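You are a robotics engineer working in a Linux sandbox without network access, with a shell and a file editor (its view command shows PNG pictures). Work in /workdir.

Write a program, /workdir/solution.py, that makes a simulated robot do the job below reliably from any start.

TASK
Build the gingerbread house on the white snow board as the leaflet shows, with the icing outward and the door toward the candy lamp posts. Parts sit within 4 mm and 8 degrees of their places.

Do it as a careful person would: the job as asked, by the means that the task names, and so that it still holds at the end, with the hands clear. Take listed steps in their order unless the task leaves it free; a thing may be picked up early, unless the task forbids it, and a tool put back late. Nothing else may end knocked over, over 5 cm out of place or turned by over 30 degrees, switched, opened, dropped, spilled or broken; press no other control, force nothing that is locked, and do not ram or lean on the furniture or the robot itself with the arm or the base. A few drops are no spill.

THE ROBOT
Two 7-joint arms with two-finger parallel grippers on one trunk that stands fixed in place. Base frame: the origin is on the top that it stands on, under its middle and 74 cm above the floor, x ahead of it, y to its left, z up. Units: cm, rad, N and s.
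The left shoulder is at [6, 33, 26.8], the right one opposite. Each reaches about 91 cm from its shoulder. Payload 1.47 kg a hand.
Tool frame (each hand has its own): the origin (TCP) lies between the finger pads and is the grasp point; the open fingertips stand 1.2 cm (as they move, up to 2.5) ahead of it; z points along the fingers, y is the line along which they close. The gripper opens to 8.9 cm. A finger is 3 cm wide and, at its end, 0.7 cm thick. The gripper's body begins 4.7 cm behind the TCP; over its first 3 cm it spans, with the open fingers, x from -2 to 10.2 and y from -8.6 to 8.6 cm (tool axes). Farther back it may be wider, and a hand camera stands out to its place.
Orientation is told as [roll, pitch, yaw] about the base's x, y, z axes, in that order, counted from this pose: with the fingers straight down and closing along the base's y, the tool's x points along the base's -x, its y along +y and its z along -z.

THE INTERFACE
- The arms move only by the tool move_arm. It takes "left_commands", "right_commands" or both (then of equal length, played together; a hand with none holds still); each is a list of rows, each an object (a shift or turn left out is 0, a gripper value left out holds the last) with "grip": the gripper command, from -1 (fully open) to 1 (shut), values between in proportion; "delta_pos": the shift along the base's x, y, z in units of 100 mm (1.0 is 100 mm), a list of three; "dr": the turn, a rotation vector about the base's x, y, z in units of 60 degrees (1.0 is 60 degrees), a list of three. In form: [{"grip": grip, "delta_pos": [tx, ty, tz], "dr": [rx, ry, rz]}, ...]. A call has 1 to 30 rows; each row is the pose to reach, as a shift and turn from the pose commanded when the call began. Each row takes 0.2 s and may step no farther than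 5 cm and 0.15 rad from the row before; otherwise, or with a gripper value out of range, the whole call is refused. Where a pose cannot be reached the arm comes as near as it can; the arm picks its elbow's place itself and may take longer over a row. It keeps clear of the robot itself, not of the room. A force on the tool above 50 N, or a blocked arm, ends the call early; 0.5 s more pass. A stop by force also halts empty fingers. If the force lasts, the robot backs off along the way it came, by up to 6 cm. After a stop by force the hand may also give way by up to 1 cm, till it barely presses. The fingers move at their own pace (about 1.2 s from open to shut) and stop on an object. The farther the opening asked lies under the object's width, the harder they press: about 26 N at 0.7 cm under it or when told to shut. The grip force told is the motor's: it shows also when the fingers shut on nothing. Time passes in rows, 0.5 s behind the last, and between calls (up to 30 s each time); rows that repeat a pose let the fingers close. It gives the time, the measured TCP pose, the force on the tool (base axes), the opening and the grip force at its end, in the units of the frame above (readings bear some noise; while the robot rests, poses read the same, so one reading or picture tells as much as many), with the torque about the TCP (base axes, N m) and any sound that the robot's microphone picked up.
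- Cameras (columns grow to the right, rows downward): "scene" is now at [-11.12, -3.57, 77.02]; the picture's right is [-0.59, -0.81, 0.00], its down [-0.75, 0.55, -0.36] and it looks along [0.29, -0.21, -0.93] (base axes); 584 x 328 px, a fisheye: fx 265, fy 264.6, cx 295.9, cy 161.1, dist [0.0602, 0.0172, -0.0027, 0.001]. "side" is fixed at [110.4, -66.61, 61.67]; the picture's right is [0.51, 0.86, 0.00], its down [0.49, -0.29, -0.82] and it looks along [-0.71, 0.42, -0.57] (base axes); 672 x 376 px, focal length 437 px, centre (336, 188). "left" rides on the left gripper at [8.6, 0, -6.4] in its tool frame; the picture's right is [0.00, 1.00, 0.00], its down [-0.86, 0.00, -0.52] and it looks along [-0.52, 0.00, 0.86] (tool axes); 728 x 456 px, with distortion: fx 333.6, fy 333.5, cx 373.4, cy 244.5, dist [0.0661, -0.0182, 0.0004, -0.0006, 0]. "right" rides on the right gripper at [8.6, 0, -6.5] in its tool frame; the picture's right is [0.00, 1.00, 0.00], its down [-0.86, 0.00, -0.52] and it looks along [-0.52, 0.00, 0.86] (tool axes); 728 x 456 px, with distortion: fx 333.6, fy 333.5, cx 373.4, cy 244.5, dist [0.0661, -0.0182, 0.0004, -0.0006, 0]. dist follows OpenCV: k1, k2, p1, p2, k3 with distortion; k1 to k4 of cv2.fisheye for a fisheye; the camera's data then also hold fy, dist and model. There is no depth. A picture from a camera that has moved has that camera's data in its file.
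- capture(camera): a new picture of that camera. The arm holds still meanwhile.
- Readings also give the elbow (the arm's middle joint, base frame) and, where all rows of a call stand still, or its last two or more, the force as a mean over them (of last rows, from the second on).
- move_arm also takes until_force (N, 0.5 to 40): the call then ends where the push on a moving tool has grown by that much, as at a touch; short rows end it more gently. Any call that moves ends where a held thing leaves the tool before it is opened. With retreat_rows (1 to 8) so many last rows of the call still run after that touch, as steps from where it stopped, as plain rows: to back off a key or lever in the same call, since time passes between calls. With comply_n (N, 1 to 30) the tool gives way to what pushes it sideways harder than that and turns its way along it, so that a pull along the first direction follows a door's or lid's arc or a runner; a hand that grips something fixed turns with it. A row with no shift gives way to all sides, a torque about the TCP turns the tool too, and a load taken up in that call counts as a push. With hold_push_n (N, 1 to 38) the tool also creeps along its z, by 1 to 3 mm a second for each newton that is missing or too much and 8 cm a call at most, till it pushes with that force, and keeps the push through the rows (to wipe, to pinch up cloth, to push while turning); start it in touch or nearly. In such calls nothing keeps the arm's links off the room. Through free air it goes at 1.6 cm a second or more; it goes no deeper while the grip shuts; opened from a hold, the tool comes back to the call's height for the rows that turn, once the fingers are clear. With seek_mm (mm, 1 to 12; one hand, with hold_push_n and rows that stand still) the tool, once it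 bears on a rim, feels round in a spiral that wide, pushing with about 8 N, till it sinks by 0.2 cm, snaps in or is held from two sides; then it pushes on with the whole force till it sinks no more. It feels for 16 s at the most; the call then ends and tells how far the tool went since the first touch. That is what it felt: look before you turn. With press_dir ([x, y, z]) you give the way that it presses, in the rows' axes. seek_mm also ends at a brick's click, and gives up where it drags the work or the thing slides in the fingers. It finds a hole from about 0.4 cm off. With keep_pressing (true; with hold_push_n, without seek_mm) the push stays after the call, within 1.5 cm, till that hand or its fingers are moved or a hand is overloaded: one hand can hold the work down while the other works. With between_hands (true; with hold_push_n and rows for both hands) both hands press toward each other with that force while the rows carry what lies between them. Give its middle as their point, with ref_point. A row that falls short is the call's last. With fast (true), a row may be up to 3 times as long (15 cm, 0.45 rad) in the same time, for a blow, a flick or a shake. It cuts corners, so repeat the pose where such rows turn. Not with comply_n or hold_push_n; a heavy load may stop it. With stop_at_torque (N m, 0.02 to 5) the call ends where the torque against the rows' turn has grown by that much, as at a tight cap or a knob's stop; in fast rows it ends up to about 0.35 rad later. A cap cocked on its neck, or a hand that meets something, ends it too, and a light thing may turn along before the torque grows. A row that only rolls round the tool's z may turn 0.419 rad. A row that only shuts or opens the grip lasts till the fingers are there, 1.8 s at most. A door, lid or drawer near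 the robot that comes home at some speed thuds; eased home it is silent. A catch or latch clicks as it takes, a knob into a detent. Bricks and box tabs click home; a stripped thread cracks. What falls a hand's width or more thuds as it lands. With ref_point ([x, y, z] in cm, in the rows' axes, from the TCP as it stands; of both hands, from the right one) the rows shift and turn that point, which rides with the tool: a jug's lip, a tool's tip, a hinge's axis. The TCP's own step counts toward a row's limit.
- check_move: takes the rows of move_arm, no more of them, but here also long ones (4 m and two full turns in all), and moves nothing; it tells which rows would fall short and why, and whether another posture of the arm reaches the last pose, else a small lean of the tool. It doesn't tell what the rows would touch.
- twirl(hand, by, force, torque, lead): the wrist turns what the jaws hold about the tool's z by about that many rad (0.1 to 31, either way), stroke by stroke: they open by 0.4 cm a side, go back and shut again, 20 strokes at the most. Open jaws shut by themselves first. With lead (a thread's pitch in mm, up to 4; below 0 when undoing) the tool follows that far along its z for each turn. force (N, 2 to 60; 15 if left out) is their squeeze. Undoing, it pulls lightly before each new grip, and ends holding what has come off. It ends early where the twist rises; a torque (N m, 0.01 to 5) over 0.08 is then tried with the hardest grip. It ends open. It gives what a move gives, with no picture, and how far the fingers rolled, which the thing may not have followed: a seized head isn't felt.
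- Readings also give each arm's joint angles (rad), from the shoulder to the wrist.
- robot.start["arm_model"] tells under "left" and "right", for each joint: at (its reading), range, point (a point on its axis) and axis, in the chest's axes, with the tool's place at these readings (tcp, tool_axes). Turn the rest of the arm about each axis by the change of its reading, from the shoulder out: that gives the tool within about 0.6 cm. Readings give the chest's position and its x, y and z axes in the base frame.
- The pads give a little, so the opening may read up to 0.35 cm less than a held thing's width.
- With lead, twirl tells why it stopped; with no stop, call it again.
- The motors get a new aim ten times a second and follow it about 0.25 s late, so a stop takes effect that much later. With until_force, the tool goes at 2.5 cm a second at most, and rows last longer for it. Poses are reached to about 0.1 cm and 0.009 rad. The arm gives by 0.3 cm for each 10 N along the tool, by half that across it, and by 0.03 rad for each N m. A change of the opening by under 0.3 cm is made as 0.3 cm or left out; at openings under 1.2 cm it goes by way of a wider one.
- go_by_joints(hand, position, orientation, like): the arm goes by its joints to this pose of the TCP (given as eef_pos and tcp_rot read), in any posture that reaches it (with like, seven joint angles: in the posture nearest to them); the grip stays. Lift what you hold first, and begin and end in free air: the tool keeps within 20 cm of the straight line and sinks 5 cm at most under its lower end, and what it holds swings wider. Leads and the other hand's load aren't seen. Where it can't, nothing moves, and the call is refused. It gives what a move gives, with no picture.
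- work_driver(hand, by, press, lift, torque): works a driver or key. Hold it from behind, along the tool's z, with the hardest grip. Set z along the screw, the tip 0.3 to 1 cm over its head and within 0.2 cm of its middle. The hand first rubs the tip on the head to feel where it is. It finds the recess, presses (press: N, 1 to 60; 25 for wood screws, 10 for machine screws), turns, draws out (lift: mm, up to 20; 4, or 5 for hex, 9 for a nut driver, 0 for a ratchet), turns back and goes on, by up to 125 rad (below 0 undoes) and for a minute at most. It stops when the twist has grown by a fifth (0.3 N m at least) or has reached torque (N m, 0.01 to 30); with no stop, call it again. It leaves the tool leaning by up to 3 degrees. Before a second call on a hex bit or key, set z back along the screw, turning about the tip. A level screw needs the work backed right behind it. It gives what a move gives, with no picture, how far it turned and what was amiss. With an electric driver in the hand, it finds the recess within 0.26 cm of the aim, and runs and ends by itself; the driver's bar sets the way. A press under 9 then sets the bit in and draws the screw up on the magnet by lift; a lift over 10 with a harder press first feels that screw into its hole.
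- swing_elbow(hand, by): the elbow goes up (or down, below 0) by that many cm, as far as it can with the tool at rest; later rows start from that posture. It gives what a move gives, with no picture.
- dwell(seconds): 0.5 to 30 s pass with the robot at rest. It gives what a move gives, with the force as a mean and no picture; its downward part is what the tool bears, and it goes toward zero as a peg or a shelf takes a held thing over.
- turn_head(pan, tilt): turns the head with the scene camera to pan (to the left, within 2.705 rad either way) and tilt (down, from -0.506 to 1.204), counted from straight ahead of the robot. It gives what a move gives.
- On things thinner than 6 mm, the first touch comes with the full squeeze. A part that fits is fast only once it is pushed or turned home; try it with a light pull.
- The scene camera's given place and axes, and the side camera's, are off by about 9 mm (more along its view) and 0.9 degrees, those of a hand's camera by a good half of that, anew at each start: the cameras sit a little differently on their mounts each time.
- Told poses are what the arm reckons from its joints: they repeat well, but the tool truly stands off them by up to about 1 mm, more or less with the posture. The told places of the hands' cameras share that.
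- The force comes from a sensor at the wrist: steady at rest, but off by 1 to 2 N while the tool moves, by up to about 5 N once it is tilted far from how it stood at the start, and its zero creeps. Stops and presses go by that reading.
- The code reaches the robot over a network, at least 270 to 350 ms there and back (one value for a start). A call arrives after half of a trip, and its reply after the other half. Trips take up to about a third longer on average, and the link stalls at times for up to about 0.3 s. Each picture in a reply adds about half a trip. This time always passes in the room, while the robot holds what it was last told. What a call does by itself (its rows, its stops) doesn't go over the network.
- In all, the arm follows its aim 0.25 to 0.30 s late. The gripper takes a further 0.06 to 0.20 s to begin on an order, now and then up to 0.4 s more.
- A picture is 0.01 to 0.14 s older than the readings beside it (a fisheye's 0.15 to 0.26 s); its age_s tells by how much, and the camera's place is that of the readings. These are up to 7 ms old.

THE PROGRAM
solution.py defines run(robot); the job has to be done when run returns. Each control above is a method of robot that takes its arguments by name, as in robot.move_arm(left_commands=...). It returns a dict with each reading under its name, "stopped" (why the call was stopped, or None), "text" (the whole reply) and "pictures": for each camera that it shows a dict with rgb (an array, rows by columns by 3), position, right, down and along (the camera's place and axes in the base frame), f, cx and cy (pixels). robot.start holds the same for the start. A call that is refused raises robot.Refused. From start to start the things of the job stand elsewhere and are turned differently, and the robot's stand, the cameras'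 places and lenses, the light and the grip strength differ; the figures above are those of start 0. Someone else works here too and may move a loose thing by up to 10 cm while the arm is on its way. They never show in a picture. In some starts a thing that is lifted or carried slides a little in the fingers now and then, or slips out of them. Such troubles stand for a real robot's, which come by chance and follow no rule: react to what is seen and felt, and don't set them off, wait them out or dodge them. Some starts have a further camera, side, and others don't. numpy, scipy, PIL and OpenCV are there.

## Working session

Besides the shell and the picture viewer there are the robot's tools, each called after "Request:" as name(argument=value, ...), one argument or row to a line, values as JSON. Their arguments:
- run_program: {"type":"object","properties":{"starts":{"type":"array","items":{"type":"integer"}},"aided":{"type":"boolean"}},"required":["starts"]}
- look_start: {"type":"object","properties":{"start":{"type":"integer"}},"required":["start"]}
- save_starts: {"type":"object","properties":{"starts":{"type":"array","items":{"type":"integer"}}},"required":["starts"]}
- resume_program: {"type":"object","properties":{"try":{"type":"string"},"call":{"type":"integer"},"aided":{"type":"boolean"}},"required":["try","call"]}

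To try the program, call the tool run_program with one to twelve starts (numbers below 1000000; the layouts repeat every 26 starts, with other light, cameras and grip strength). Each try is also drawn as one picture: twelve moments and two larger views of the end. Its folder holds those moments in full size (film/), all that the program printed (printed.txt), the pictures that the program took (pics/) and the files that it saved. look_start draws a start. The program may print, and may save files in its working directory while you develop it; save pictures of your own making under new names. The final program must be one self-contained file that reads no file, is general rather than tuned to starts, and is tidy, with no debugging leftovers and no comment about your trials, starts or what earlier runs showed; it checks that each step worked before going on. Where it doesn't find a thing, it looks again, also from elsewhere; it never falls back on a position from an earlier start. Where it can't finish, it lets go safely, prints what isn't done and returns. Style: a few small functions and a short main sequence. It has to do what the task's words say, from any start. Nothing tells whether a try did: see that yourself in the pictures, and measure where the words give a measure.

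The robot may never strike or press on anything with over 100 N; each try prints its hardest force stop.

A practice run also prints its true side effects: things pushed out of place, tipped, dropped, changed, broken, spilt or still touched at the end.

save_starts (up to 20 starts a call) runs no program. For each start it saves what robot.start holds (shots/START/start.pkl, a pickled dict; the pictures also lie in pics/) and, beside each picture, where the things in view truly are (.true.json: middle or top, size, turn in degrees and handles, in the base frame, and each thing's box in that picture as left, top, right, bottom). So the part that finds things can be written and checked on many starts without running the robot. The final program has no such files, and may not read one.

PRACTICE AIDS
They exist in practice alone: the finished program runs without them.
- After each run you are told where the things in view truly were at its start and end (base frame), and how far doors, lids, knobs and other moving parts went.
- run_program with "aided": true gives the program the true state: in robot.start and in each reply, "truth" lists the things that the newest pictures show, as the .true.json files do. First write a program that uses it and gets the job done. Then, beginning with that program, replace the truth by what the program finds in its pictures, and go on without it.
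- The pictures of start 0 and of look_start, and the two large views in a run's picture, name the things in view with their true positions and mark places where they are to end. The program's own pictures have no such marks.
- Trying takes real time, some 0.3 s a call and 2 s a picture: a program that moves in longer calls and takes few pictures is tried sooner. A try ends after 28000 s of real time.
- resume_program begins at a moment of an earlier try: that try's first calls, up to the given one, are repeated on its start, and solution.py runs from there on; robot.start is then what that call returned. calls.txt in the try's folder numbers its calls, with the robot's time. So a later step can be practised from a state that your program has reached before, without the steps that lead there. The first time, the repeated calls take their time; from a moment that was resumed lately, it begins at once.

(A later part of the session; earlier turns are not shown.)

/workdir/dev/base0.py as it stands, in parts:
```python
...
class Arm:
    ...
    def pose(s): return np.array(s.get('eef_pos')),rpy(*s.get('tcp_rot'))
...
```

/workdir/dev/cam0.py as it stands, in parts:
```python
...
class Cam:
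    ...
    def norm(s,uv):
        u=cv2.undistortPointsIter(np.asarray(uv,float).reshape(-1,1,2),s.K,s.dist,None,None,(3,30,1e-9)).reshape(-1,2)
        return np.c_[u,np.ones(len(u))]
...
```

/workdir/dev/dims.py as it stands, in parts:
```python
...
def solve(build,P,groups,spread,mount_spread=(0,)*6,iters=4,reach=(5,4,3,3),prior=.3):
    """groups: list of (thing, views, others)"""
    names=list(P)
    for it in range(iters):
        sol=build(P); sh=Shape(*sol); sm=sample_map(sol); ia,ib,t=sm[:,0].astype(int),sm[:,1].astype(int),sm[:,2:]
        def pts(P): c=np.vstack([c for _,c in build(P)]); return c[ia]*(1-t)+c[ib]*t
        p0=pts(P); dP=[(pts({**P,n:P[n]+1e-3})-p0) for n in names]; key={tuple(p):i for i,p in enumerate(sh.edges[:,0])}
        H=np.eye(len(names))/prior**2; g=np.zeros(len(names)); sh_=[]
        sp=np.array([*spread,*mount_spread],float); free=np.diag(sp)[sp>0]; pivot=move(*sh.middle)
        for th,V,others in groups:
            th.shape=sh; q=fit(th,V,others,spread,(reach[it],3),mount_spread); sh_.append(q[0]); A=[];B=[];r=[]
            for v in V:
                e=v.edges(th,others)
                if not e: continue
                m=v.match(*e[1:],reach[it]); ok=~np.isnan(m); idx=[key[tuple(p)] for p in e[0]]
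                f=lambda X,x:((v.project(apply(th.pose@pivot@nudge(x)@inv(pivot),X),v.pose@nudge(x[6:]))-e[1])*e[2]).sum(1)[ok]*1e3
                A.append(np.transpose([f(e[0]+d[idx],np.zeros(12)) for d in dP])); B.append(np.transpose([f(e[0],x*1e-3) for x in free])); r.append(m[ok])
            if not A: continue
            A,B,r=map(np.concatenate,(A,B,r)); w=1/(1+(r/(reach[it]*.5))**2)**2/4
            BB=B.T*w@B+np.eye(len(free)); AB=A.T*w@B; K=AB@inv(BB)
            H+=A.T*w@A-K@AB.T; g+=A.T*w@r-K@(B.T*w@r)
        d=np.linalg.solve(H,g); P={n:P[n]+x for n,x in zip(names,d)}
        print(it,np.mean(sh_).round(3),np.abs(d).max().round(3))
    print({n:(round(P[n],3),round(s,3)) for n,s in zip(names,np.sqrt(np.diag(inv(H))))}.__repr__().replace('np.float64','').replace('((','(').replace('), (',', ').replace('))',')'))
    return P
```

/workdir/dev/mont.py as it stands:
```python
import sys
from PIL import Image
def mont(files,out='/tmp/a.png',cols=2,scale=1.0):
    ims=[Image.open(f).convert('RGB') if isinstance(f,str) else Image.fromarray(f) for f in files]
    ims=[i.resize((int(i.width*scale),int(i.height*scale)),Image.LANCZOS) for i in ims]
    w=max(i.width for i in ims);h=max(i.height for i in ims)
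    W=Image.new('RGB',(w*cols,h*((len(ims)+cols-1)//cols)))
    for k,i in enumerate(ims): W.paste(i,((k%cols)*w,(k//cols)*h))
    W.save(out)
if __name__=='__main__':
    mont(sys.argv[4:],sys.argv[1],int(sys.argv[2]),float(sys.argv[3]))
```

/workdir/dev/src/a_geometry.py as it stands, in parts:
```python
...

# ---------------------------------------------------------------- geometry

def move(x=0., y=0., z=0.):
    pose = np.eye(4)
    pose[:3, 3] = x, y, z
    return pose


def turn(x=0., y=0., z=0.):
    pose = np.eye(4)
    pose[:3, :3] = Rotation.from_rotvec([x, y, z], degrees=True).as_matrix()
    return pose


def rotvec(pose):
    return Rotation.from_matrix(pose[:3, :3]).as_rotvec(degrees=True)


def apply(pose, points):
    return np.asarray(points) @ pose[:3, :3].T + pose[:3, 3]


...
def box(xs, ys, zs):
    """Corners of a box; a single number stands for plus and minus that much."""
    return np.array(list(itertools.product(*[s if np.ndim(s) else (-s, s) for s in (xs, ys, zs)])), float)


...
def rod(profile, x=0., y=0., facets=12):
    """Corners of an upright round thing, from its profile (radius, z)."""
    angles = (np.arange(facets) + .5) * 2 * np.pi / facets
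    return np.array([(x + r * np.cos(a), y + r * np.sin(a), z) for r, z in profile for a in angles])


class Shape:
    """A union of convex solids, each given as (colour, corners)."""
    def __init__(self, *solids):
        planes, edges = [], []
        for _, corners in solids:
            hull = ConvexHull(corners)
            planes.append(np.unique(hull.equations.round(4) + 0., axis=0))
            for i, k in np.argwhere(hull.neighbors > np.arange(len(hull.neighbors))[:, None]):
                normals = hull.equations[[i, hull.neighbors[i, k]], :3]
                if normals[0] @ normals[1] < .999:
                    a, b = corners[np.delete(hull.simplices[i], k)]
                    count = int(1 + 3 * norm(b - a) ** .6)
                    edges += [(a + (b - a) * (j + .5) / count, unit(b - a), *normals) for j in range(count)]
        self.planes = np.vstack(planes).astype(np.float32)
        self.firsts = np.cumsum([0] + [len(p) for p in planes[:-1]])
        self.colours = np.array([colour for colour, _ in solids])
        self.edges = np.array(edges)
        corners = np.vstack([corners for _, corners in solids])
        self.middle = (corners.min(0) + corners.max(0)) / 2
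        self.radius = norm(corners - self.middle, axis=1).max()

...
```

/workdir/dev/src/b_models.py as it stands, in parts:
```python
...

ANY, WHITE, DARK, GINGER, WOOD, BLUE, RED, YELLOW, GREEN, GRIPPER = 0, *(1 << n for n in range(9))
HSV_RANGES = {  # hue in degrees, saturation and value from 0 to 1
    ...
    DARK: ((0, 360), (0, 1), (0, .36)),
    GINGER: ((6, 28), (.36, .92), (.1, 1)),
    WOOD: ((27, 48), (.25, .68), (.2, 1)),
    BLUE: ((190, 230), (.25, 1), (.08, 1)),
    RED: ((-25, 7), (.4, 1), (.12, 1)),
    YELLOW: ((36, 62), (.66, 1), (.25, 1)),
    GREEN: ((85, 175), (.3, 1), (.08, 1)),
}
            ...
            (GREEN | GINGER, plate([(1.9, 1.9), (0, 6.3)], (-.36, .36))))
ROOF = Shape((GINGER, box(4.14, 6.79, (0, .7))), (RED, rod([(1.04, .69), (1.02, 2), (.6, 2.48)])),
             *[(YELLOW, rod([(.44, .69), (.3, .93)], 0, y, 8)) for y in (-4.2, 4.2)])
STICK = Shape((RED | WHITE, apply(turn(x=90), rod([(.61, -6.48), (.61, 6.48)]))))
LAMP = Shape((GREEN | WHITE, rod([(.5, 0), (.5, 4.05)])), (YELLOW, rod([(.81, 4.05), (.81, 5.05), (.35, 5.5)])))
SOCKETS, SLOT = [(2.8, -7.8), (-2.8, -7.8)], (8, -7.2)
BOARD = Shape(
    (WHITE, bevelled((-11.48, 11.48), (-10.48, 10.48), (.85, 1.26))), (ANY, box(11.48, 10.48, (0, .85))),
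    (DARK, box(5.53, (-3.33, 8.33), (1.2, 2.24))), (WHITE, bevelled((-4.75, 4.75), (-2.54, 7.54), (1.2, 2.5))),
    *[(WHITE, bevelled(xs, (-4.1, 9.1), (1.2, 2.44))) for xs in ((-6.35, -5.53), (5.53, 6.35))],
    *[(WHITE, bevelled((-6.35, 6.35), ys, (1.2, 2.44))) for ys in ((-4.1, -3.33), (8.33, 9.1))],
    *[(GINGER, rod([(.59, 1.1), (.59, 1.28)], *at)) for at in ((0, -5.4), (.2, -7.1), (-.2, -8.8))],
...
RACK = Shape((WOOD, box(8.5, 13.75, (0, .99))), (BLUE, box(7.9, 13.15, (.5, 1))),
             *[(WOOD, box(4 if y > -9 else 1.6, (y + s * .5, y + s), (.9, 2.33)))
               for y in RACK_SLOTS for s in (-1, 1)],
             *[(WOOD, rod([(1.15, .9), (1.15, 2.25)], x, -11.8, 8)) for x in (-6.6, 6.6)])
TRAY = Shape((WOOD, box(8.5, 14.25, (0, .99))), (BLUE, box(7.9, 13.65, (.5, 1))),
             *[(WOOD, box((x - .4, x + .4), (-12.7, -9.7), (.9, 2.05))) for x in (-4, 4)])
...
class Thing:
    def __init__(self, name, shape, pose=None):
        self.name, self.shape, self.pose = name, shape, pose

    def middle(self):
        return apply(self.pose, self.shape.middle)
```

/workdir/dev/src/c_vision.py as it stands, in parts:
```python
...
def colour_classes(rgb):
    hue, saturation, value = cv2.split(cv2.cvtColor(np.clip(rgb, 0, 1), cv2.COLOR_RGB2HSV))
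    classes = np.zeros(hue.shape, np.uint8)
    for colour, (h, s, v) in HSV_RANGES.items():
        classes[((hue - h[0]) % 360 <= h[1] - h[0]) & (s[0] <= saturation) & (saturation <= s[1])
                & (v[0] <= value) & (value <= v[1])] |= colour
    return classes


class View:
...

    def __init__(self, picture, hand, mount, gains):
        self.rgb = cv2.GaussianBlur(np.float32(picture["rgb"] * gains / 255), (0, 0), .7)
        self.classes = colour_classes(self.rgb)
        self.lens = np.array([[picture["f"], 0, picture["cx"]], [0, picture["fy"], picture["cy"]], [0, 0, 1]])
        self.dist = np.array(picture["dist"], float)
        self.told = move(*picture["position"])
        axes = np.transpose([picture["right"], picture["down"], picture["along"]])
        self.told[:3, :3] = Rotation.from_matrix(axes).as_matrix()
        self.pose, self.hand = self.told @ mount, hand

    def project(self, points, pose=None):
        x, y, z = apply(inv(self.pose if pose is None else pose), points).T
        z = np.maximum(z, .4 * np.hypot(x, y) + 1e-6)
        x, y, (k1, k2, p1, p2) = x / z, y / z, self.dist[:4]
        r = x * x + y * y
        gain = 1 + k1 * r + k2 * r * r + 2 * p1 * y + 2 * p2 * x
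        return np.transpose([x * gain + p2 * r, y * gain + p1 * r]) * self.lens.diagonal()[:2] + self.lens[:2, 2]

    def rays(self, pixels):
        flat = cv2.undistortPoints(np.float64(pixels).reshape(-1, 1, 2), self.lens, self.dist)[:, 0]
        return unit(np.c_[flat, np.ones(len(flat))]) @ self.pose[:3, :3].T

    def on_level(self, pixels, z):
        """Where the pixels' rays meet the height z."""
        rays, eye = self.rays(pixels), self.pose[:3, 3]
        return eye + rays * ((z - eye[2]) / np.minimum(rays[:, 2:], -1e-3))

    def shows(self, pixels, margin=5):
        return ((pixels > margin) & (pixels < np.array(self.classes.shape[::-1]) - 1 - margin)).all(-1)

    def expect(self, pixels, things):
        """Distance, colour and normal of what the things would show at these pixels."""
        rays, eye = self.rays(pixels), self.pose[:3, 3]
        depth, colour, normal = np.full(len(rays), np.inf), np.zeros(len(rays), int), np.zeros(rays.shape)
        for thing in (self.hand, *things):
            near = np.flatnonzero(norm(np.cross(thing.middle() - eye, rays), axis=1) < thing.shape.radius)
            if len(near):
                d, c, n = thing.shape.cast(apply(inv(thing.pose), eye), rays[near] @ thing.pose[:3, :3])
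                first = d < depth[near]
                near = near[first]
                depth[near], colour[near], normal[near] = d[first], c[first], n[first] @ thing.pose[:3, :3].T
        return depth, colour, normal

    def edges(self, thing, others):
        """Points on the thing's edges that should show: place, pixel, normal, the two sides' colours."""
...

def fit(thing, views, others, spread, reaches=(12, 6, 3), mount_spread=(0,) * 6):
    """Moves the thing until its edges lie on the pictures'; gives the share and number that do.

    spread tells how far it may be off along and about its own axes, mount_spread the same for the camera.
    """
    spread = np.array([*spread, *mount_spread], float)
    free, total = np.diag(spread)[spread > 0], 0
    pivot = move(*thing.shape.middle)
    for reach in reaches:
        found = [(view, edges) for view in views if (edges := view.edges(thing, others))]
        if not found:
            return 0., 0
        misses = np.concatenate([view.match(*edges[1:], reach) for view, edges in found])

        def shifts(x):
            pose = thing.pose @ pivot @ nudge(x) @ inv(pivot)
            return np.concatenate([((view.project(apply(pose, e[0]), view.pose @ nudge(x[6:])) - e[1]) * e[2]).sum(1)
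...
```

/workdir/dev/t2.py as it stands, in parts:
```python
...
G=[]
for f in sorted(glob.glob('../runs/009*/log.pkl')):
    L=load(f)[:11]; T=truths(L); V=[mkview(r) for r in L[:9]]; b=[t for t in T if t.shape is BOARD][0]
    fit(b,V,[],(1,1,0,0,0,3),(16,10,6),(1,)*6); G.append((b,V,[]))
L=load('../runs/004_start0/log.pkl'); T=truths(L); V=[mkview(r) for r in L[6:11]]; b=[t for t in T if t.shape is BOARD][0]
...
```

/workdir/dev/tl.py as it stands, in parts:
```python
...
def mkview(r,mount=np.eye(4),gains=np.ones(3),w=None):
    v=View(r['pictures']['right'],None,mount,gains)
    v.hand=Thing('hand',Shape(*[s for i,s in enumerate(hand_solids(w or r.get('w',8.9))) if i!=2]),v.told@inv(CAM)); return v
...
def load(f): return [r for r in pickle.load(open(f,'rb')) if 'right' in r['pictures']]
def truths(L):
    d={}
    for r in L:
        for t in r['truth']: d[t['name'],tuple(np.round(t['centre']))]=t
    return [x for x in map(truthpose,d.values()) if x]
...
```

View /tmp/a.png

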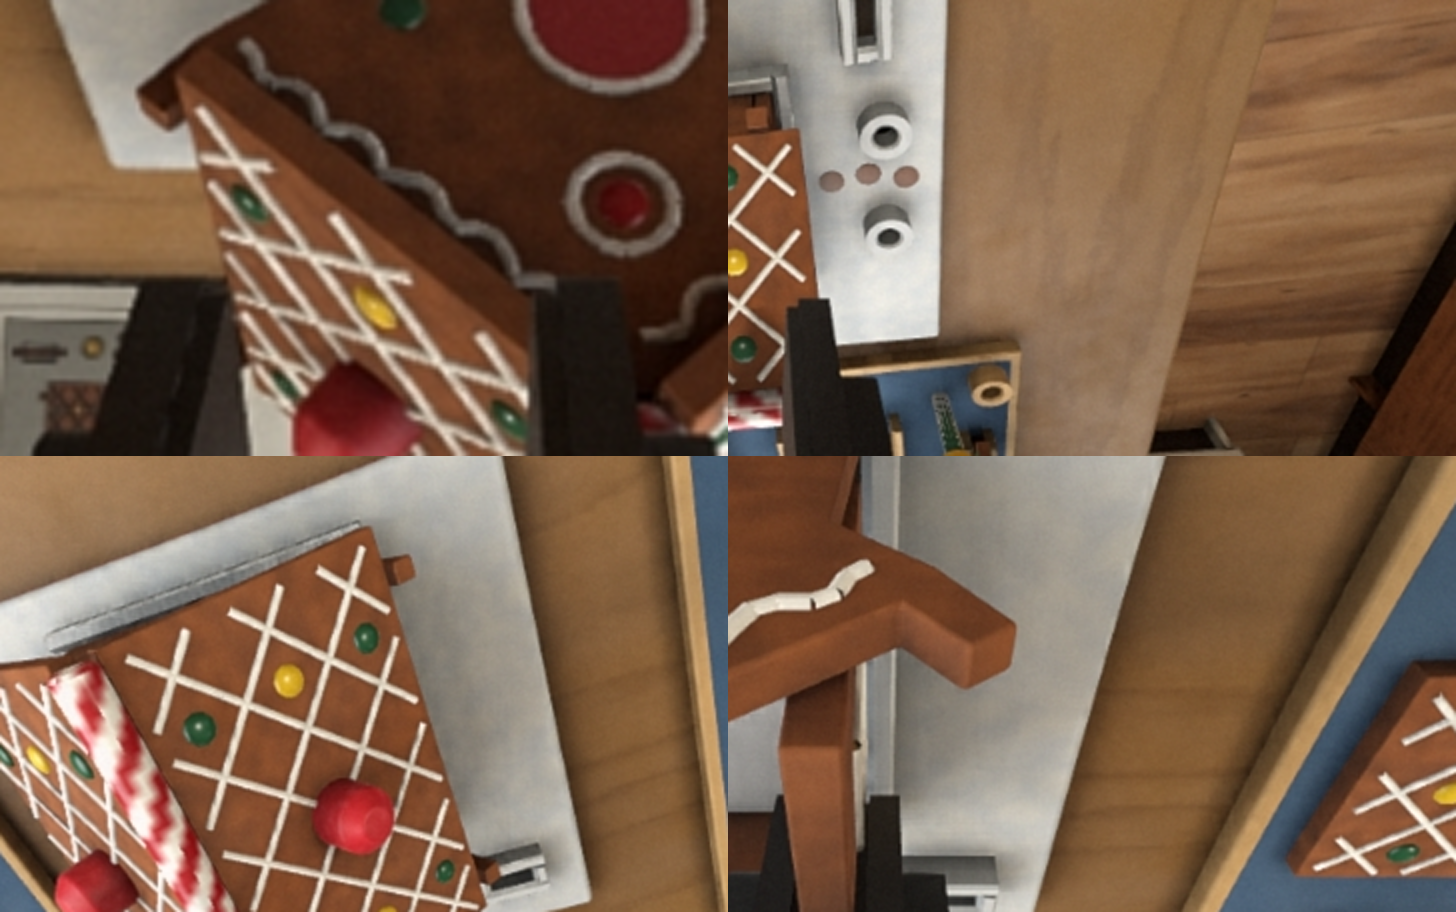

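```bash
cd /workdir; grep -n "S=B@" dev/exp1.py; for s in 1 4 5 6 7 9; do f=runs/006_start$s; ls $f | tr '\n' ' '; cat $f/printed.txt $f/out.txt 2>/dev/null | grep -E "TRUE.*snow|TRUE.*board" | tail -1 | sed "s/np.float64//g" | grep -oE "\('(ow board|ead roof|ge stick)'[^)]*\)" | tr '\n' ' '; echo; done; diff runs/006_start1/solution.py runs/007_start100/solution.py | head -30
```

```text
61:        S=B@T([0,2.5,11],Ry(40*side))@T([4.3*side,0,0],np.eye(3)); P=S@T([0,0,0],Rz(0))@G
calls.txt film film.png pics printed.txt solution.py 
calls.txt film film.png pics printed.txt solution.py 
calls.txt film film.png pics printed.txt solution.py 
calls.txt film film.png pics printed.txt solution.py 
calls.txt film film.png pics printed.txt solution.py 
calls.txt film film.png pics printed.txt solution.py 
58a59,61
> def T(p,R): M=np.eye(4); M[:3,:3]=R; M[:3,3]=p; return M
> def Rz(d): return Rot.from_euler('z',d,degrees=True).as_matrix()
> def Ry(d): return Rot.from_euler('y',d,degrees=True).as_matrix()
63,65c66,70
<     key=min({46.27:0,38.92:1,45.46:2,45.98:3,46.29:4,48.98:5}.items(),key=lambda k:abs(k[0]-robot.start['left_eef_pos'][0]))[1]
<     w,tilt=[(0,15),(1.9,15),(1.8,15),(1.6,15),(1.3,15),(0,0)][key]
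<     out=[]
---
>     def truth(tag):
>         r=cap(robot,'side',tag); return r['truth']
>     def find(tr,n): return sorted([t for t in tr if n in t['name']],key=lambda t:-t['centre'][1])
>     def show(tr,n):
>         print('   TRUE',[(t['name'][-8:],t['centre'],t['yaw'],t['tilt']) for t in tr if n in t['name']])
67,68c72,85
<         r=robot.move_arm(right_commands=[{'grip':g(w)}]); st['r']=r; out.append(('grip',w,r['right_grip_width'],r['right_finger_force'],r['right_contact_force'],r['stopped']))
<     p,R=L.pose(); L.go([p[0],p[1],40],R)
---
>         r=robot.move_arm(right_commands=[{'grip':g(w)}]); st['r']=r; print('grip',w,r['right_grip_width'],r['right_finger_force'],r['right_contact_force'],r['stopped'])
>     def fine(p,R):
>         for i in range(1):
>             A.go(p,R); pp,Q=A.pose()
>             if np.linalg.norm(pp-p)<.03 and np.linalg.norm(Rot.from_matrix(Q@R.T).as_rotvec())<.003: break
>     def turn(p,R):
>         p0,Q=A.pose(); q7=A.get('joint angles')[6]
>         rv=Rot.from_matrix(R@Q.T).as_rotvec()
>         if abs(rv[2])>1.2:
>             y0=np.arctan2(-Q[1,0],-Q[0,0]); y1=np.arctan2(-R[1,0],-R[0,0]); daz=np.arctan2(p[1]+33,p[0]-6)-np.arctan2(p0[1]+33,p0[0]-6)
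>             d=min([y1-y0+k*2*np.pi for k in (-1,0,1)],key=lambda d:abs(q7+daz-d))
>             A.go((p0+p)/2,Rot.from_rotvec([0,0,d/2]).as_matrix()@Q)
```

```bash
cd /workdir; for f in runs/00[1235]*/printed.txt runs/007_start10[01]/out.txt; do echo $f; grep -E "TRUE|goal" $f | grep -A2 -B1 -E "goal" | grep -E "goal|roof|stick" | tail -7 | cut -c1-200; done; sed -n 55,70p dev/exp1.py | cut -c1-250
```

```text
runs/005_start1/printed.txt
goal [ 54.38222829 -18.84452277  10.19356883]
   TRUE [('ead roof', [72.5, -8.6, 2.3], 90.0, 0), ('ead roof', [54.6, -18.9, 10.4], -2.0, 40)]
   TRUE [('ow board', [50.2, -21.2, 1.2], -2.0, 0), ('ow gable', [50.4, -13.3, 6.7], 178.0, 0), ('or gable', [50.0, -24.2, 6.7], -2.0, 0), ('ide wall', [55.4, -18.9, 4.4], 88.0, 0), ('ide wall', [45.1
   TRUE [('ead roof', [45.9, -18.6, 10.5], -2.0, 40), ('ead roof', [54.6, -18.9, 10.4], -2.0, 40)]
goal [ 46.1922692  -18.5585231   10.19356883]
   TRUE [('ead roof', [45.8, -18.5, 10.4], -2.0, 40), ('ead roof', [54.6, -18.9, 10.4], -2.0, 40)]
   TRUE [('ow board', [50.2, -21.2, 1.2], -2.0, 0), ('ow gable', [50.4, -13.3, 6.7], 178.0, 0), ('or gable', [50.0, -24.2, 6.7], -2.0, 0), ('ide wall', [55.4, -18.9, 4.4], 88.0, 0), ('ide wall', [45.1
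runs/007_start100/out.txt
goal [ 51.12050718 -14.9458595   10.36142945]
   TRUE [('ead roof', [72.5, -8.6, 2.3], 90.0, 0), ('ead roof', [51.1, -14.9, 10.7], -2.0, 40)]
   TRUE [('ow board', [46.9, -17.3, 1.2], -2.0, 0), ('ow gable', [47.1, -9.3, 6.7], 178.0, 0), ('or gable', [46.8, -20.2, 6.7], -2.0, 0), ('ide wall', [52.1, -15.0, 4.4], 88.0, 0), ('ide wall', [41.9,
   TRUE [('ead roof', [42.8, -14.6, 10.6], -2.0, 40), ('ead roof', [51.1, -14.9, 10.7], -2.0, 40)]
goal [ 42.85399031 -14.65718637  10.36142945]
   TRUE [('ead roof', [42.8, -14.6, 10.7], -2.0, 40), ('ead roof', [51.1, -14.9, 10.7], -2.0, 40)]
   TRUE [('ow board', [46.9, -17.3, 1.2], -2.0, 0), ('ow gable', [47.2, -9.3, 6.7], 178.0, 0), ('or gable', [46.8, -20.2, 6.7], -2.0, 0), ('ide wall', [52.1, -15.0, 4.4], 88.0, 0), ('ide wall', [41.9,
runs/007_start101/out.txt
goal [ 52.46465821 -17.93682063  10.36142945]
   TRUE [('ead roof', [75.8, -9.9, 2.3], 85.0, 0), ('ead roof', [52.5, -18.0, 10.7], -16.0, 40)]
   TRUE [('ow board', [47.8, -19.2, 1.2], -16.0, 0), ('ow gable', [50.0, -11.5, 6.7], 164.0, 0), ('or gable', [47.0, -22.0, 6.7], -16.0, 0), ('ide wall', [53.4, -18.3, 4.4], 74.0, 0), ('ide wall', [43
   TRUE [('ead roof', [44.4, -15.7, 10.6], -16.0, 40), ('ead roof', [52.5, -18.0, 10.7], -16.0, 40)]
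goal [ 44.51352857 -15.65687089  10.36142945]
   TRUE [('ead roof', [44.5, -15.7, 10.7], -16.0, 40), ('ead roof', [52.5, -18.0, 10.7], -16.0, 40)]
   TRUE [('ow board', [47.8, -19.2, 1.2], -16.0, 0), ('ow gable', [50.1, -11.5, 6.7], 164.0, 0), ('or gable', [47.0, -22.0, 6.7], -16.0, 0), ('ide wall', [53.4, -18.3, 4.4], 74.0, 0), ('ide wall', [43
        tr=truth('pre roof'); t=[t for t in find(tr,'gingerbread roof') if t['centre'][2]<4][-1]; show(tr,'')
        R=rpy(0,D(15),D(180+t['yaw']-90)); p=np.array([*t['centre'][:2],1.7+.55])-R[:,2]*2.45
        A.go(p+up*3,R); A.go(p,R,until_force=5,step=.5); grip(0); cap(robot,'right','grasp roof')
        O=T([*t['centre'][:2],1],Rz(t['yaw'])); G=np.linalg.inv(O)@T(*A.pose())
        A.go(p+[-1,0,4],R); A.go([p[0]-6,p[1],22],R); cap(robot,'right','lift roof'); tr=truth('lift'); show(tr,'d roof')
        b=find(tr,'snow')[0]; B=T([*b['centre'][:2],1],Rz(b['yaw']))
        S=B@T([0,2.5,11],Ry(40*side))@T([4.3*side,0,0],np.eye(3)); P=S@T([0,0,0],Rz(0))@G
        p,R=P[:3,3],P[:3,:3]; n=S[:3,2]
        turn(p+n*6+up*5,R); cap(robot,'right','carried roof'); show(truth('carried'),'d roof')
        fine(p+n*2,R); cap(robot,'right','above roof')
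        A.go(p-n*.4,R,until_force=3,step=.15); cap(robot,'right','in roof'); show(truth('in'),'d roof'); print('goal',S[:3,3]+n*1.25)
        grip(4); pp,Q=A.pose(); A.go(pp-Q[:,2]*8,Q); cap(robot,'right','done roof'); show(truth('done'),'d roof')
        A.go([50,-20,28],rpy(0,0,D(90)))
    tr=truth('pre stick'); t=find(tr,'stick')[0]
    R=rpy(0,D(0),D(180+t['yaw']-90)); p=np.array([*t['centre'][:2],1.5])-R[:,2]*2.45
    turn(np.array([p[0]-3,p[1],22]),R); grip(3); A.go(p+up*8,R); cap(robot,'right','hover stick')
```

```bash
cd /workdir/dev; python3 - <<'E'
from tl import *
L=load('../runs/005_start1/log.pkl'); print([r['tag'] for r in L[:4]],[r['tag'] for r in L[-12:]])
def crop(r,x,y,w=182,h=114,s=4): return cv2.resize(r['pictures']['right']['rgb'][y:y+h,x:x+w],None,fx=s,fy=s,interpolation=cv2.INTER_CUBIC)
T=truths(L[:3]); V=[mkview(r) for r in L[:3]]; b=[t for t in T if t.shape is BOARD][0]
print(fit(b,V,[],(1,1,0,0,0,3),(16,10,6,3,3),(1,)*6)); m=inv(V[0].told)@V[0].pose
V=[mkview(r,m,w=2.5) for r in L[-3:]]
S=lambda side:move(0,2.5,12.48)@turn(y=40*side)@move(4.6*side)
P=[Thing('wg',WINDOW_GABLE,move(0,7.93,1.2)@turn(z=180)),Thing('dg',DOOR_GABLE,move(0,-2.93,1.2)),Thing('s1',SIDE_WALL,move(5.14,2.5,1.2)@turn(z=90)),Thing('s2',SIDE_WALL,move(-5.14,2.5,1.2)@turn(z=-90)),Thing('r1',ROOF,S(1)),Thing('r2',ROOF,S(-1)),Thing('st',STICK,move(0,2.5,12.8))]
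for p in P: p.pose=b.pose@p.pose
for k in (0,1):
  for p in P:
    q=fit(p,V,[b]+[o for o in P if o is not p],(.3,.3,.3,3,3,3))
    if k: print(p.name,round(q[0],2),apply(inv(b.pose),p.middle()))
mont([crop(L[-1],182,50,364,228,2),crop(L[-3],182,120,364,228,2)],'/tmp/a.png',2)
E
```

```text
['board', 'board', 'board', 'hover window gable'] ['above roof', 'in roof', 'done roof', 'hover stick', 'grasp stick', 'lift stick', 'above stick', 'in stick', 'done stick', 'house', 'house', 'house']
(0.9716713881019831, 1029)
wg 0.59 [0.   7.99 6.72]
dg 0.74 [-0.05 -2.97  6.73]
s1 0.0 [5.18 2.46 4.34]
s2 0.0 [-5.17  2.5   4.34]
r1 0.52 [ 4.36  2.49 10.41]
r2 0.43 [-4.28  2.54 10.52]
st 0.5 [ 0.02  2.41 12.85]
```

View /tmp/a.png

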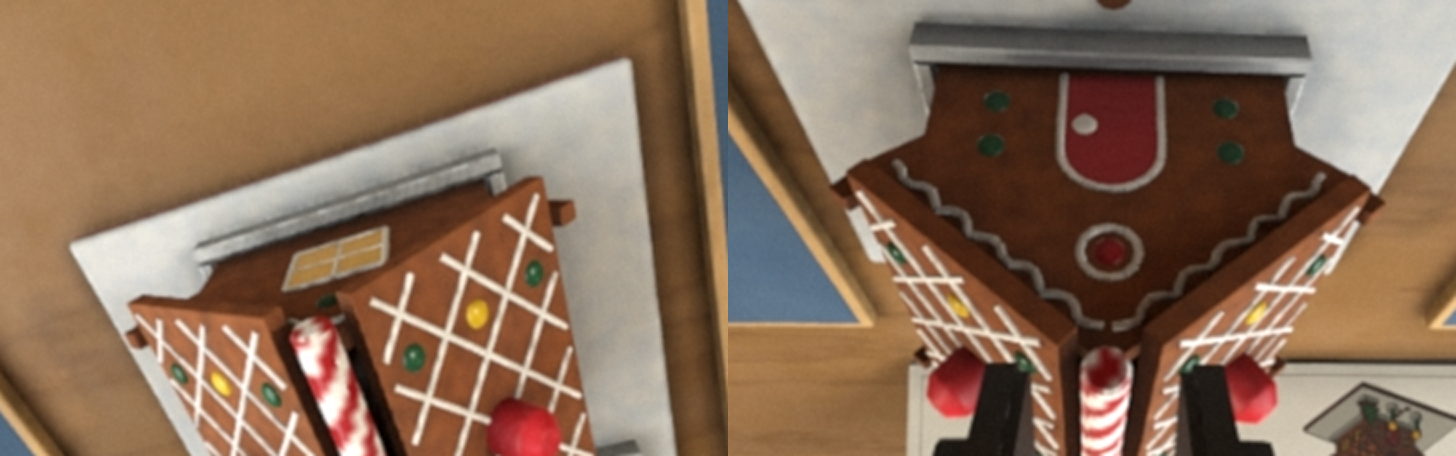

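```bash
cd /workdir/dev; python3 - <<'E'
s=open('src/b_models.py').read()
s=s.replace("ANY, WHITE, DARK, GINGER, WOOD, BLUE, RED, YELLOW, GREEN, GRIPPER = 0, *(1 << n for n in range(9))","ANY, WHITE, DARK, GINGER, BLUE, RED, YELLOW, GREEN, GRIPPER = 0, *(1 << n for n in range(8))")
s=s.replace("    WOOD: ((27, 48), (.25, .68), (.2, 1)),\n","").replace("(WOOD,","(ANY,")
s=s.replace("RED: ((-25, 7), (.4, 1), (.12, 1))","RED: ((-25, 7), (.25, 1), (.12, 1))").replace("GREEN: ((85, 175), (.3, 1), (.08, 1))","GREEN: ((85, 175), (.22, 1), (.08, 1))").replace("GINGER: ((6, 28), (.36, .92), (.1, 1))","GINGER: ((6, 27), (.3, 1), (.04, 1))").replace("YELLOW: ((36, 62), (.66, 1), (.25, 1))","YELLOW: ((38, 65), (.58, 1), (.25, 1))")
s=s.replace("ROOF = Shape((GINGER, box(4.14, 6.79, (0, .7))), (RED, rod([(1.04, .69), (1.02, 2), (.6, 2.48)])),\n             *[(YELLOW, rod([(.44, .69), (.3, .93)], 0, y, 8))","ROOF = Shape((GINGER, box(4.14, 6.79, (0, .68))), (RED, rod([(1.04, .6), (1.01, 2), (.6, 2.45)])),\n             *[(YELLOW, rod([(.46, .65), (.3, .9)], 0, y, 8))")
s=s.replace("rod([(.5, 0), (.5, 4.05)])","rod([(.48, 0), (.48, 4.05)])")
open('src/b_models.py','w').write(s)
s=open('src/a_geometry.py').read()
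s=s.replace('''        planes, edges = [], []
        for _, corners in solids:''','''        planes, edges, marks = [], [], []
        for colour, corners in solids:
            first = len(edges)''')
s=s.replace('''for j in range(count)]
''','''for j in range(count)]
            marks += [(*(.8 * edge[0] + .2 * corners.mean(0)), colour & ~WHITE) for edge in edges[first::4]]
''')
s=s.replace("        self.edges = np.array(edges)\n","        self.edges, self.marks = np.array(edges), np.array(marks)\n")
s=s.replace("# ---------------------------------------------------------------- geometry","ANY, WHITE, DARK, GINGER, BLUE, RED, YELLOW, GREEN, GRIPPER = 0, *(1 << n for n in range(8))\n\n# ---------------------------------------------------------------- geometry")
open('src/a_geometry.py','w').write(s)
s=open('src/b_models.py').read()
s=s.replace("ANY, WHITE, DARK, GINGER, BLUE, RED, YELLOW, GREEN, GRIPPER = 0, *(1 << n for n in range(8))\n","")
open('src/b_models.py','w').write(s)
s=open('src/c_vision.py').read()
s=s.replace("def __init__(self, picture, hand, mount, gains):","def __init__(self, picture, hand, mount):").replace('picture["rgb"] * gains / 255','picture["rgb"] / 255').replace("np.clip(rgb, 0, 1)","rgb")
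a=s.index("    def on_level"); b=s.index("    def shows")
s=s[:a]+s[b:]
s=s.replace('''    def expect(''','''    def classes_at(self, points):
        """The colour classes seen at these points, 0 outside the picture."""
        pixels = self.project(points).round().astype(int)
        shown = self.shows(pixels)
        return self.classes[pixels[:, 1] * shown, pixels[:, 0] * shown] * shown, shown

    def expect(''')
s=s.replace("def fit(thing, views, others, spread, reaches=(12, 6, 3), mount_spread=(0,) * 6):","def fit(thing, views, others, spread, reaches=(12, 6, 3), pivot=None, mount_spread=(0,) * 6):")
s=s.replace("    pivot = move(*thing.shape.middle)\n","    pivot = move(*thing.shape.middle) if pivot is None else inv(thing.pose) @ pivot\n")
open('src/c_vision.py','w').write(s)
for f in ('tl.py','dims.py','t1.py','t2.py','t4.py'):
    s=open(f).read()
    s=s.replace("None,mount,gains)","None,mount)").replace("3,3),(1,)*6)","3,3),None,(1,)*6)").replace("(reach[it],3),mount_spread)","(reach[it],3),None,mount_spread)").replace("(16,10,6),(1,)*6)","(16,10,6),None,(1,)*6)")
    open(f,'w').write(s)
E
cat > src/d_search.py <<'E'
LEVEL, UPRIGHT, LOOSE = (1, 1, 0, 0, 0, 3), (.5, .3, .1, 3, 1, 2), (.5, .5, .3, 8, 8, 8)


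def best_fit(thing, seeds, views, others, spread, **options):
    """Fits the thing from each seed pose, keeps the best and gives its share and number of edges."""
    results = []
    for thing.pose in seeds:
        results.append((*fit(thing, views, others, spread, **options), thing.pose))
    share, hits, thing.pose = max(results, key=lambda r: r[0] * r[1] ** .25, default=(0., 0, None))
    return share, hits


def patches(views, colour, z, least):
    """Outlines (x, y) of the large areas at height z that have the colour in this share of the views."""
    cell, corner = .25, np.array([0, -50])
    grid = np.stack([*np.meshgrid(np.arange(400), np.arange(280)), np.full((280, 400), z / cell)], -1)
    votes = counts = 0
    for view in views:
        classes, shown = view.classes_at(grid.reshape(-1, 3) * cell + (*corner, 0))
        votes, counts = votes + (classes & colour > 0), counts + (shown & (classes & (DARK | colour) != DARK))
    mask = np.uint8(votes > least * counts).reshape(grid.shape[:2])
    for step, size in ((cv2.MORPH_OPEN, 2), (cv2.MORPH_CLOSE, 7), (cv2.MORPH_OPEN, 7 if least else 2)):
        mask = cv2.morphologyEx(mask, step, np.ones((size, size), np.uint8))
    outlines = [cv2.convexHull(c) for c in cv2.findContours(mask, cv2.RETR_EXTERNAL, cv2.CHAIN_APPROX_NONE)[0]]
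    return [np.float32(o[:, 0] * cell + corner) for o in outlines if cv2.contourArea(o) * cell ** 2 > 150]


def flat_seeds(shape, views):
    """Poses of the board, rack or tray that fit a patch of its colour."""
    colour, least = (WHITE, .6) if shape is BOARD else (BLUE, 0)
    size = np.ptp(shape.edges[:, 0, :2], axis=0)
    for outline in patches(views, colour, 1.1, least):
        middle, sides, angle = cv2.minAreaRect(outline)
        for quarter in range(4):
            if abs(np.roll(sides, quarter) - size).max() < 5:
                yield move(*middle) @ turn(z=angle + 90 * quarter)


def spots(views, colour, area):
    """Places where blobs of the colour, of roughly this area, meet in two or more views."""
    sightings = []
    for view in views:
        mask = cv2.morphologyEx(view.classes & colour, cv2.MORPH_CLOSE, np.ones((2 + int(area / 2),) * 2, np.uint8))
        _, _, stats, centres = cv2.connectedComponentsWithStats(mask)
        sightings += [(view.pose[:3, 3], view.rays(centre)[0], view.lens[0, 0] * np.sqrt(area / pixels))
                      for centre, pixels in zip(centres[1:], stats[1:, 4]) if pixels > 25]
    meetings = []
    for (a, u, range_a), (b, v, range_b) in itertools.combinations(sightings, 2):
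        s, t = np.linalg.lstsq(np.c_[u, -v], b - a, rcond=None)[0]
        place, gap = (a + s * u + b + t * v) / 2, norm(a + s * u - b - t * v)
        if gap < .5 and u @ v < .99 and 0 < place[2] < 16 and .4 < s / range_a < 1.5 and .4 < t / range_b < 1.5:
            meetings.append(place)
    meetings, places = np.reshape(meetings, (-1, 3)), []
    while len(meetings) and len(places) < 10:
        near = norm(meetings[:, None] - meetings, axis=2) < 1
        group = near[near.sum(1).argmax()]
        places.append(np.median(meetings[group], axis=0))
        meetings = meetings[~group]
    return places


def loose_seeds(shape, views):
    """For each blob of a roof's knob, the stick or a lamp's head, the poses whose colours agree best."""
    colour, area, height, leans, spins = {
        ROOF: (RED, 3.6, 1.6, (0, 15, 40), range(0, 180, 12)),
        STICK: (RED, 11, 0, (0, 25, 55), range(0, 180, 8)),
        LAMP: (YELLOW, 2.1, 4.7, (0, 30, 60, 73, 86), [0])}[shape]
    turns = np.array([turn(z=way) @ turn(y=lean) @ turn(z=spin) @ move(z=-height) for lean in leans for spin in spins
                      for way in range(0, 360 if lean else 1, 10 if shape is LAMP else 45)])
    points = np.einsum("tij,nj->tni", turns[:, :3, :3], shape.marks[:, :3]) + turns[:, None, :3, 3]
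    for place in spots(views, colour, area):
        seen = [view.classes_at((points + place).reshape(-1, 3))[0].reshape(len(turns), -1) for view in views]
        agree = (np.array(seen) & shape.marks[:, 3].astype(int) > 0).mean((0, 2))
        agree -= np.maximum(0, -(points + place)[..., 2].min(1))
        yield from (move(*place) @ turns[i] for i in {agree.argmax(), agree[:len(spins)].argmax()})


E
cat > t5.py <<'E'
from tl import *
import sys
for f in sorted(glob.glob('../runs/009*/log.pkl')):
    L=load(f); TT=truths(L); V=[mkview(r) for r in L[:7]]; t0=time.time(); print(f)
    def rep(t,q):
        if t.pose is None: print('  ',t.name,'NONE'); return
        c=min([x for x in TT if x.shape is t.shape],key=lambda x:norm(x.middle()-t.middle()),default=None)
        print('  ',t.name,np.round(q,2),(t.middle()-c.middle(),rotvec(inv(c.pose)@t.pose).round(1)) if c else t.middle(),round(time.time()-t0,1))
    b=Thing('board',BOARD); q=best_fit(b,list(flat_seeds(BOARD,V)),V,[],LEVEL,reaches=(20,12))
    q=fit(b,V,[],LEVEL,(16,10,6,3,3),None,(1,)*6); rep(b,q); K=[b]
    for n,s in (('rack',RACK),('tray',TRAY)):
        t=Thing(n,s); q=best_fit(t,list(flat_seeds(s,V)),V,K,LEVEL); rep(t,q); K.append(t)
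    for n,s in (('roof',ROOF),('stick',STICK),('lamp',LAMP)):
        R=[]
        for sd in loose_seeds(s,V):
            t=Thing(n,s,sd); q=fit(t,V,K,LOOSE); R.append((q,t))
        R.sort(key=lambda r:-r[0][0]*r[0][1]**.25); print('  ',n,len(R),[(round(q[0],2),q[1],t.middle().round(0).tolist()) for q,t in R[:6]])
        for k in range(1 if s is STICK else 2):
            R=[r for r in R if all(norm(r[1].middle()-o.middle())>1.5 for o in K if o.shape is s)]
            if R: rep(R[0][1],R[0][0]); K.append(R[0][1])
E
python3 t5.py | sed 's/array//g' | cut -c1-260 | head -64
```

```text
../runs/009_start0/log.pkl
   board [   0.93 1766.  ] (([0.02, 0.11, 0.  ]), ([0. , 0. , 0.3])) 0.6
   rack [  0.35 432.  ] (([0.02, 0.  , 0.  ]), ([0. , 0. , 0.1])) 0.8
   tray [  0.68 239.  ] (([0.1, 0.1, 0. ]), ([0. , 0. , 0.3])) 1.0
   roof 15 [(0.1, 35, [43.0, 4.0, 6.0]), (0.06, 26, [41.0, 3.0, 4.0]), (0.05, 24, [40.0, 2.0, 4.0]), (0.05, 24, [43.0, 4.0, 6.0]), (0.04, 11, [61.0, 5.0, 3.0]), (0.04, 10, [72.0, -31.0, 1.0])]
   roof [ 0.1 35. ] (([-32.63,  13.97,   3.6 ]), ([29.2, 34.3, 83.1])) 1.4
   roof [ 0.06 26.  ] (([-34.46,  13.13,   2.03]), ([  3.8,  23.1, 175.3])) 1.4
   stick 14 [(0.73, 144, [75.0, -31.0, 2.0]), (0.72, 140, [75.0, -31.0, 2.0]), (0.14, 15, [41.0, 4.0, 7.0]), (0.1, 22, [24.0, -13.0, 5.0]), (0.1, 17, [24.0, -13.0, 5.0]), (0.07, 9, [72.0, -23.0, 12.0])]
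   stick [  0.73 144.  ] (([0.02, 0.14, 0.15]), ([ -37.7,    0.2, -175.7])) 1.7
   lamp 20 [(0.8, 296, [35.0, -25.0, 1.0]), (0.5, 142, [36.0, -24.0, -0.0]), (0.13, 22, [23.0, -6.0, 7.0]), (0.12, 19, [24.0, -7.0, 5.0]), (0.12, 16, [21.0, -5.0, 3.0]), (0.11, 17, [24.0, -8.0, 4.0])]
   lamp [  0.8 296. ] (([-0.02,  0.06,  0.06]), ([ 74.5,  51.4, -91.5])) 2.1
   lamp [  0.5 142. ] (([ 1.78,  0.66, -1.38]), ([  -0.1,   -0.1, -129.8])) 2.1
../runs/009_start209/log.pkl
   board [   0.96 1861.  ] (([0.05, 0.09, 0.  ]), ([0. , 0. , 0.1])) 0.6
   rack [  0.31 365.  ] (([0.02, 0.1 , 0.  ]), ([0. , 0. , 0.1])) 0.8
   tray [  0.61 238.  ] (([0.1 , 0.16, 0.  ]), ([0. , 0. , 0.1])) 1.0
   roof 15 [(0.05, 24, [70.0, -29.0, 2.0]), (0.03, 19, [69.0, -29.0, 2.0]), (0.02, 10, [67.0, -29.0, 2.0]), (0.02, 5, [75.0, -29.0, 2.0]), (0.01, 7, [67.0, -29.0, 5.0]), (0.01, 6, [67.0, -29.0, 7.0])]
   roof [ 0.05 24.  ] (([-2.38, -8.73, -0.23]), ([  2.3,  -4. , -87.7])) 1.4
   roof [ 0.02 10.  ] (([-5.55, -8.8 , -0.39]), ([-1.4,  1.2, 44.6])) 1.4
   stick 12 [(0.29, 30, [73.0, -29.0, 2.0]), (0.39, 9, [73.0, -29.0, 1.0]), (0.27, 33, [73.0, -29.0, 2.0]), (0.17, 3, [73.0, -29.0, 1.0]), (0.08, 11, [24.0, -13.0, 5.0]), (0.08, 9, [71.0, -22.0, 12.0])]
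   stick [ 0.29 30.  ] (([ 0.05,  0.15, -0.04]), ([  38.6,    0.4, -175.7])) 1.6
   lamp 16 [(0.57, 120, [30.0, -26.0, 4.0]), (0.33, 59, [11.0, -24.0, 3.0]), (0.29, 63, [12.0, -26.0, 4.0]), (0.21, 43, [29.0, -28.0, 4.0]), (0.16, 23, [24.0, -7.0, 5.0]), (0.14, 16, [21.0, -5.0, 3.0])]
   lamp [  0.57 120.  ] (([0.05, 0.12, 0.03]), ([  0.2,  -0.1, -14.9])) 1.9
   lamp [ 0.33 59.  ] (([-0.03,  0.09, -0.12]), ([  0.1,   0.1, -49.2])) 1.9
../runs/009_start215/log.pkl
   board [   0.95 1944.  ] (([-0.01, -0.02,  0.  ]), ([0. , 0. , 0.5])) 0.6
   rack [  0.32 394.  ] (([-0.06, -0.02,  0.  ]), ([ 0. ,  0. , -0.1])) 0.9
   tray [  0.63 273.  ] (([-0.  , -0.04,  0.  ]), ([ 0.,  0., -0.])) 1.1
   roof 15 [(0.1, 26, [49.0, 6.0, 5.0]), (0.06, 24, [49.0, 6.0, 5.0]), (0.03, 17, [67.0, -29.0, 2.0]), (0.02, 7, [76.0, -30.0, 2.0]), (0.02, 9, [67.0, -29.0, 5.0]), (0.01, 6, [67.0, -29.0, 5.0])]
   roof [ 0.1 26. ] (([-23.51,  14.29,   2.52]), ([ 37.5,  28.6, 102. ])) 1.6
   roof [ 0.03 17.  ] (([-5.58, -8.92, -0.39]), ([ 1.7,  0.9, 42.1])) 1.6
   stick 18 [(0.42, 25, [73.0, -29.0, 1.0]), (0.35, 23, [73.0, -29.0, 1.0]), (0.26, 43, [72.0, -29.0, 2.0]), (0.26, 42, [72.0, -29.0, 2.0]), (0.12, 23, [64.0, -24.0, 13.0]), (0.11, 17, [73.0, -20.0, 2.0])]
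   stick [ 0.42 25.  ] (([ 0.27, -0.01, -1.17]), ([-4.1, -0.9, -1. ])) 1.9
   lamp 17 [(0.6, 155, [33.0, -25.0, 3.0]), (0.33, 56, [20.0, -26.0, 4.0]), (0.25, 49, [22.0, -28.0, 5.0]), (0.15, 21, [24.0, -7.0, 5.0]), (0.12, 14, [21.0, -5.0, 2.0]), (0.1, 28, [21.0, -7.0, 4.0])]
   lamp [  0.6 155. ] (([-0.07, -0.04,  0.  ]), ([ 0.1,  0.1, 24. ])) 2.3
   lamp [ 0.33 56.  ] (([-0.07, -0.05, -0.02]), ([-0.1, -0.8, 19.4])) 2.3
../runs/009_start216/log.pkl
   board [   0.93 1827.  ] (([ 0.04, -0.1 ,  0.  ]), ([ 0. ,  0. , -0.2])) 0.7
   rack [  0.32 374.  ] (([ 0.01, -0.07,  0.  ]), ([ 0.,  0., -0.])) 1.0
   tray [  0.54 177.  ] (([ 0.01, -0.05,  0.  ]), ([0. , 0. , 0.2])) 1.1
   roof 18 [(0.04, 13, [70.0, -31.0, 1.0]), (0.03, 8, [74.0, -31.0, 2.0]), (0.02, 11, [70.0, -30.0, 2.0]), (0.02, 8, [69.0, -30.0, 8.0]), (0.02, 7, [70.0, -31.0, 2.0]), (0.02, 6, [69.0, -30.0, 6.0])]
   roof [ 0.04 13.  ] (([-5.17, -9.51, -1.38]), ([-0.8, -0.3, 63.4])) 1.6
   roof [0.03 8.  ] (([-0.89, -9.17, -0.14]), ([  0.9,  -1.1, -75.4])) 1.6
   stick 10 [(0.34, 56, [75.0, -31.0, 3.0]), (0.33, 54, [75.0, -31.0, 3.0]), (0.07, 12, [24.0, -13.0, 5.0]), (0.05, 10, [24.0, -13.0, 5.0]), (0.05, 6, [72.0, -23.0, 12.0]), (0.03, 5, [73.0, -23.0, 12.0])]
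   stick [ 0.34 56.  ] (([-0.04, -0.16,  0.24]), ([ 2.1, -0.2,  1.3])) 1.8
   lamp 17 [(0.77, 80, [18.0, -31.0, 4.0]), (0.57, 114, [30.0, -26.0, 4.0]), (0.47, 59, [17.0, -33.0, 5.0]), (0.09, 16, [25.0, -9.0, 6.0]), (0.09, 13, [23.0, -7.0, 5.0]), (0.08, 15, [26.0, -10.0, 6.0])]
   lamp [ 0.77 80.  ] (([-0.02, -0.03,  0.01]), ([ 0.8,  0.7, 10.9])) 2.1
   lamp [  0.57 114.  ] (([ 0.01, -0.08,  0.04]), ([  0.1,  -0.1, 105.8])) 2.1
../runs/009_start218/log.pkl
   board [   0.96 1842.  ] (([-0.04, -0.02, -0.  ]), ([0., 0., 0.])) 0.6
   rack [  0.3 356. ] (([-0.04, -0.04,  0.  ]), ([ 0.,  0., -0.])) 0.9
   tray [  0.61 211.  ] (([ 0.05, -0.09, -0.  ]), ([0. , 0. , 0.3])) 1.1
   roof 14 [(0.04, 14, [72.0, -30.0, 5.0]), (0.04, 11, [69.0, -31.0, 1.0]), (0.03, 15, [71.0, -31.0, 2.0]), (0.02, 9, [72.0, -31.0, 2.0]), (0.02, 8, [70.0, -30.0, 5.0]), (0.01, 7, [69.0, -30.0, 2.0])]
   roof [ 0.04 14.  ] (([-3.5 , -8.89,  2.53]), ([ -1.1,  -0.6, -88. ])) 1.5
   roof [ 0.04 11.  ] (([-6.15, -8.9 , -1.7 ]), ([-0.7,  0.3, 59.6])) 1.5
   stick 10 [(0.4, 31, [74.0, -31.0, 2.0]), (0.4, 30, [74.0, -31.0, 3.0]), (0.08, 16, [24.0, -13.0, 5.0]), (0.06, 8, [75.0, -22.0, 2.0]), (0.03, 5, [72.0, -23.0, 12.0]), (0.03, 4, [24.0, -13.0, 5.0])]
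   stick [ 0.4 31. ] (([-0.02, -0.17,  0.14]), ([2.1, 0.4, 1.4])) 1.7
   lamp 20 [(0.78, 253, [35.0, -27.0, 1.0]), (0.54, 135, [36.0, -27.0, -0.0]), (0.35, 53, [18.0, -15.0, 4.0]), (0.28, 43, [17.0, -15.0, 4.0]), (0.18, 26, [24.0, -7.0, 5.0]), (0.17, 29, [24.0, -5.0, 6.0])]
   lamp [  0.78 253.  ] (([-0.01, -0.07, -0.03]), ([ 47. ,  62.5, -64.6])) 2.1
   lamp [  0.54 135.  ] (([ 1.74,  0.19, -1.27]), ([  0.1,   1.3, -83.1])) 2.1
../runs/009_start221/log.pkl
   board [   0.95 2004.  ] (([-0.03, -0.07,  0.  ]), ([ 0.,  0., -0.])) 0.6
   rack [  0.26 301.  ] (([-0.01, -0.04,  0.  ]), ([ 0.,  0., -0.])) 0.9
   tray [  0.61 228.  ] (([ 0.05, -0.05,  0.  ]), ([ 0.,  0., -0.])) 1.0
```

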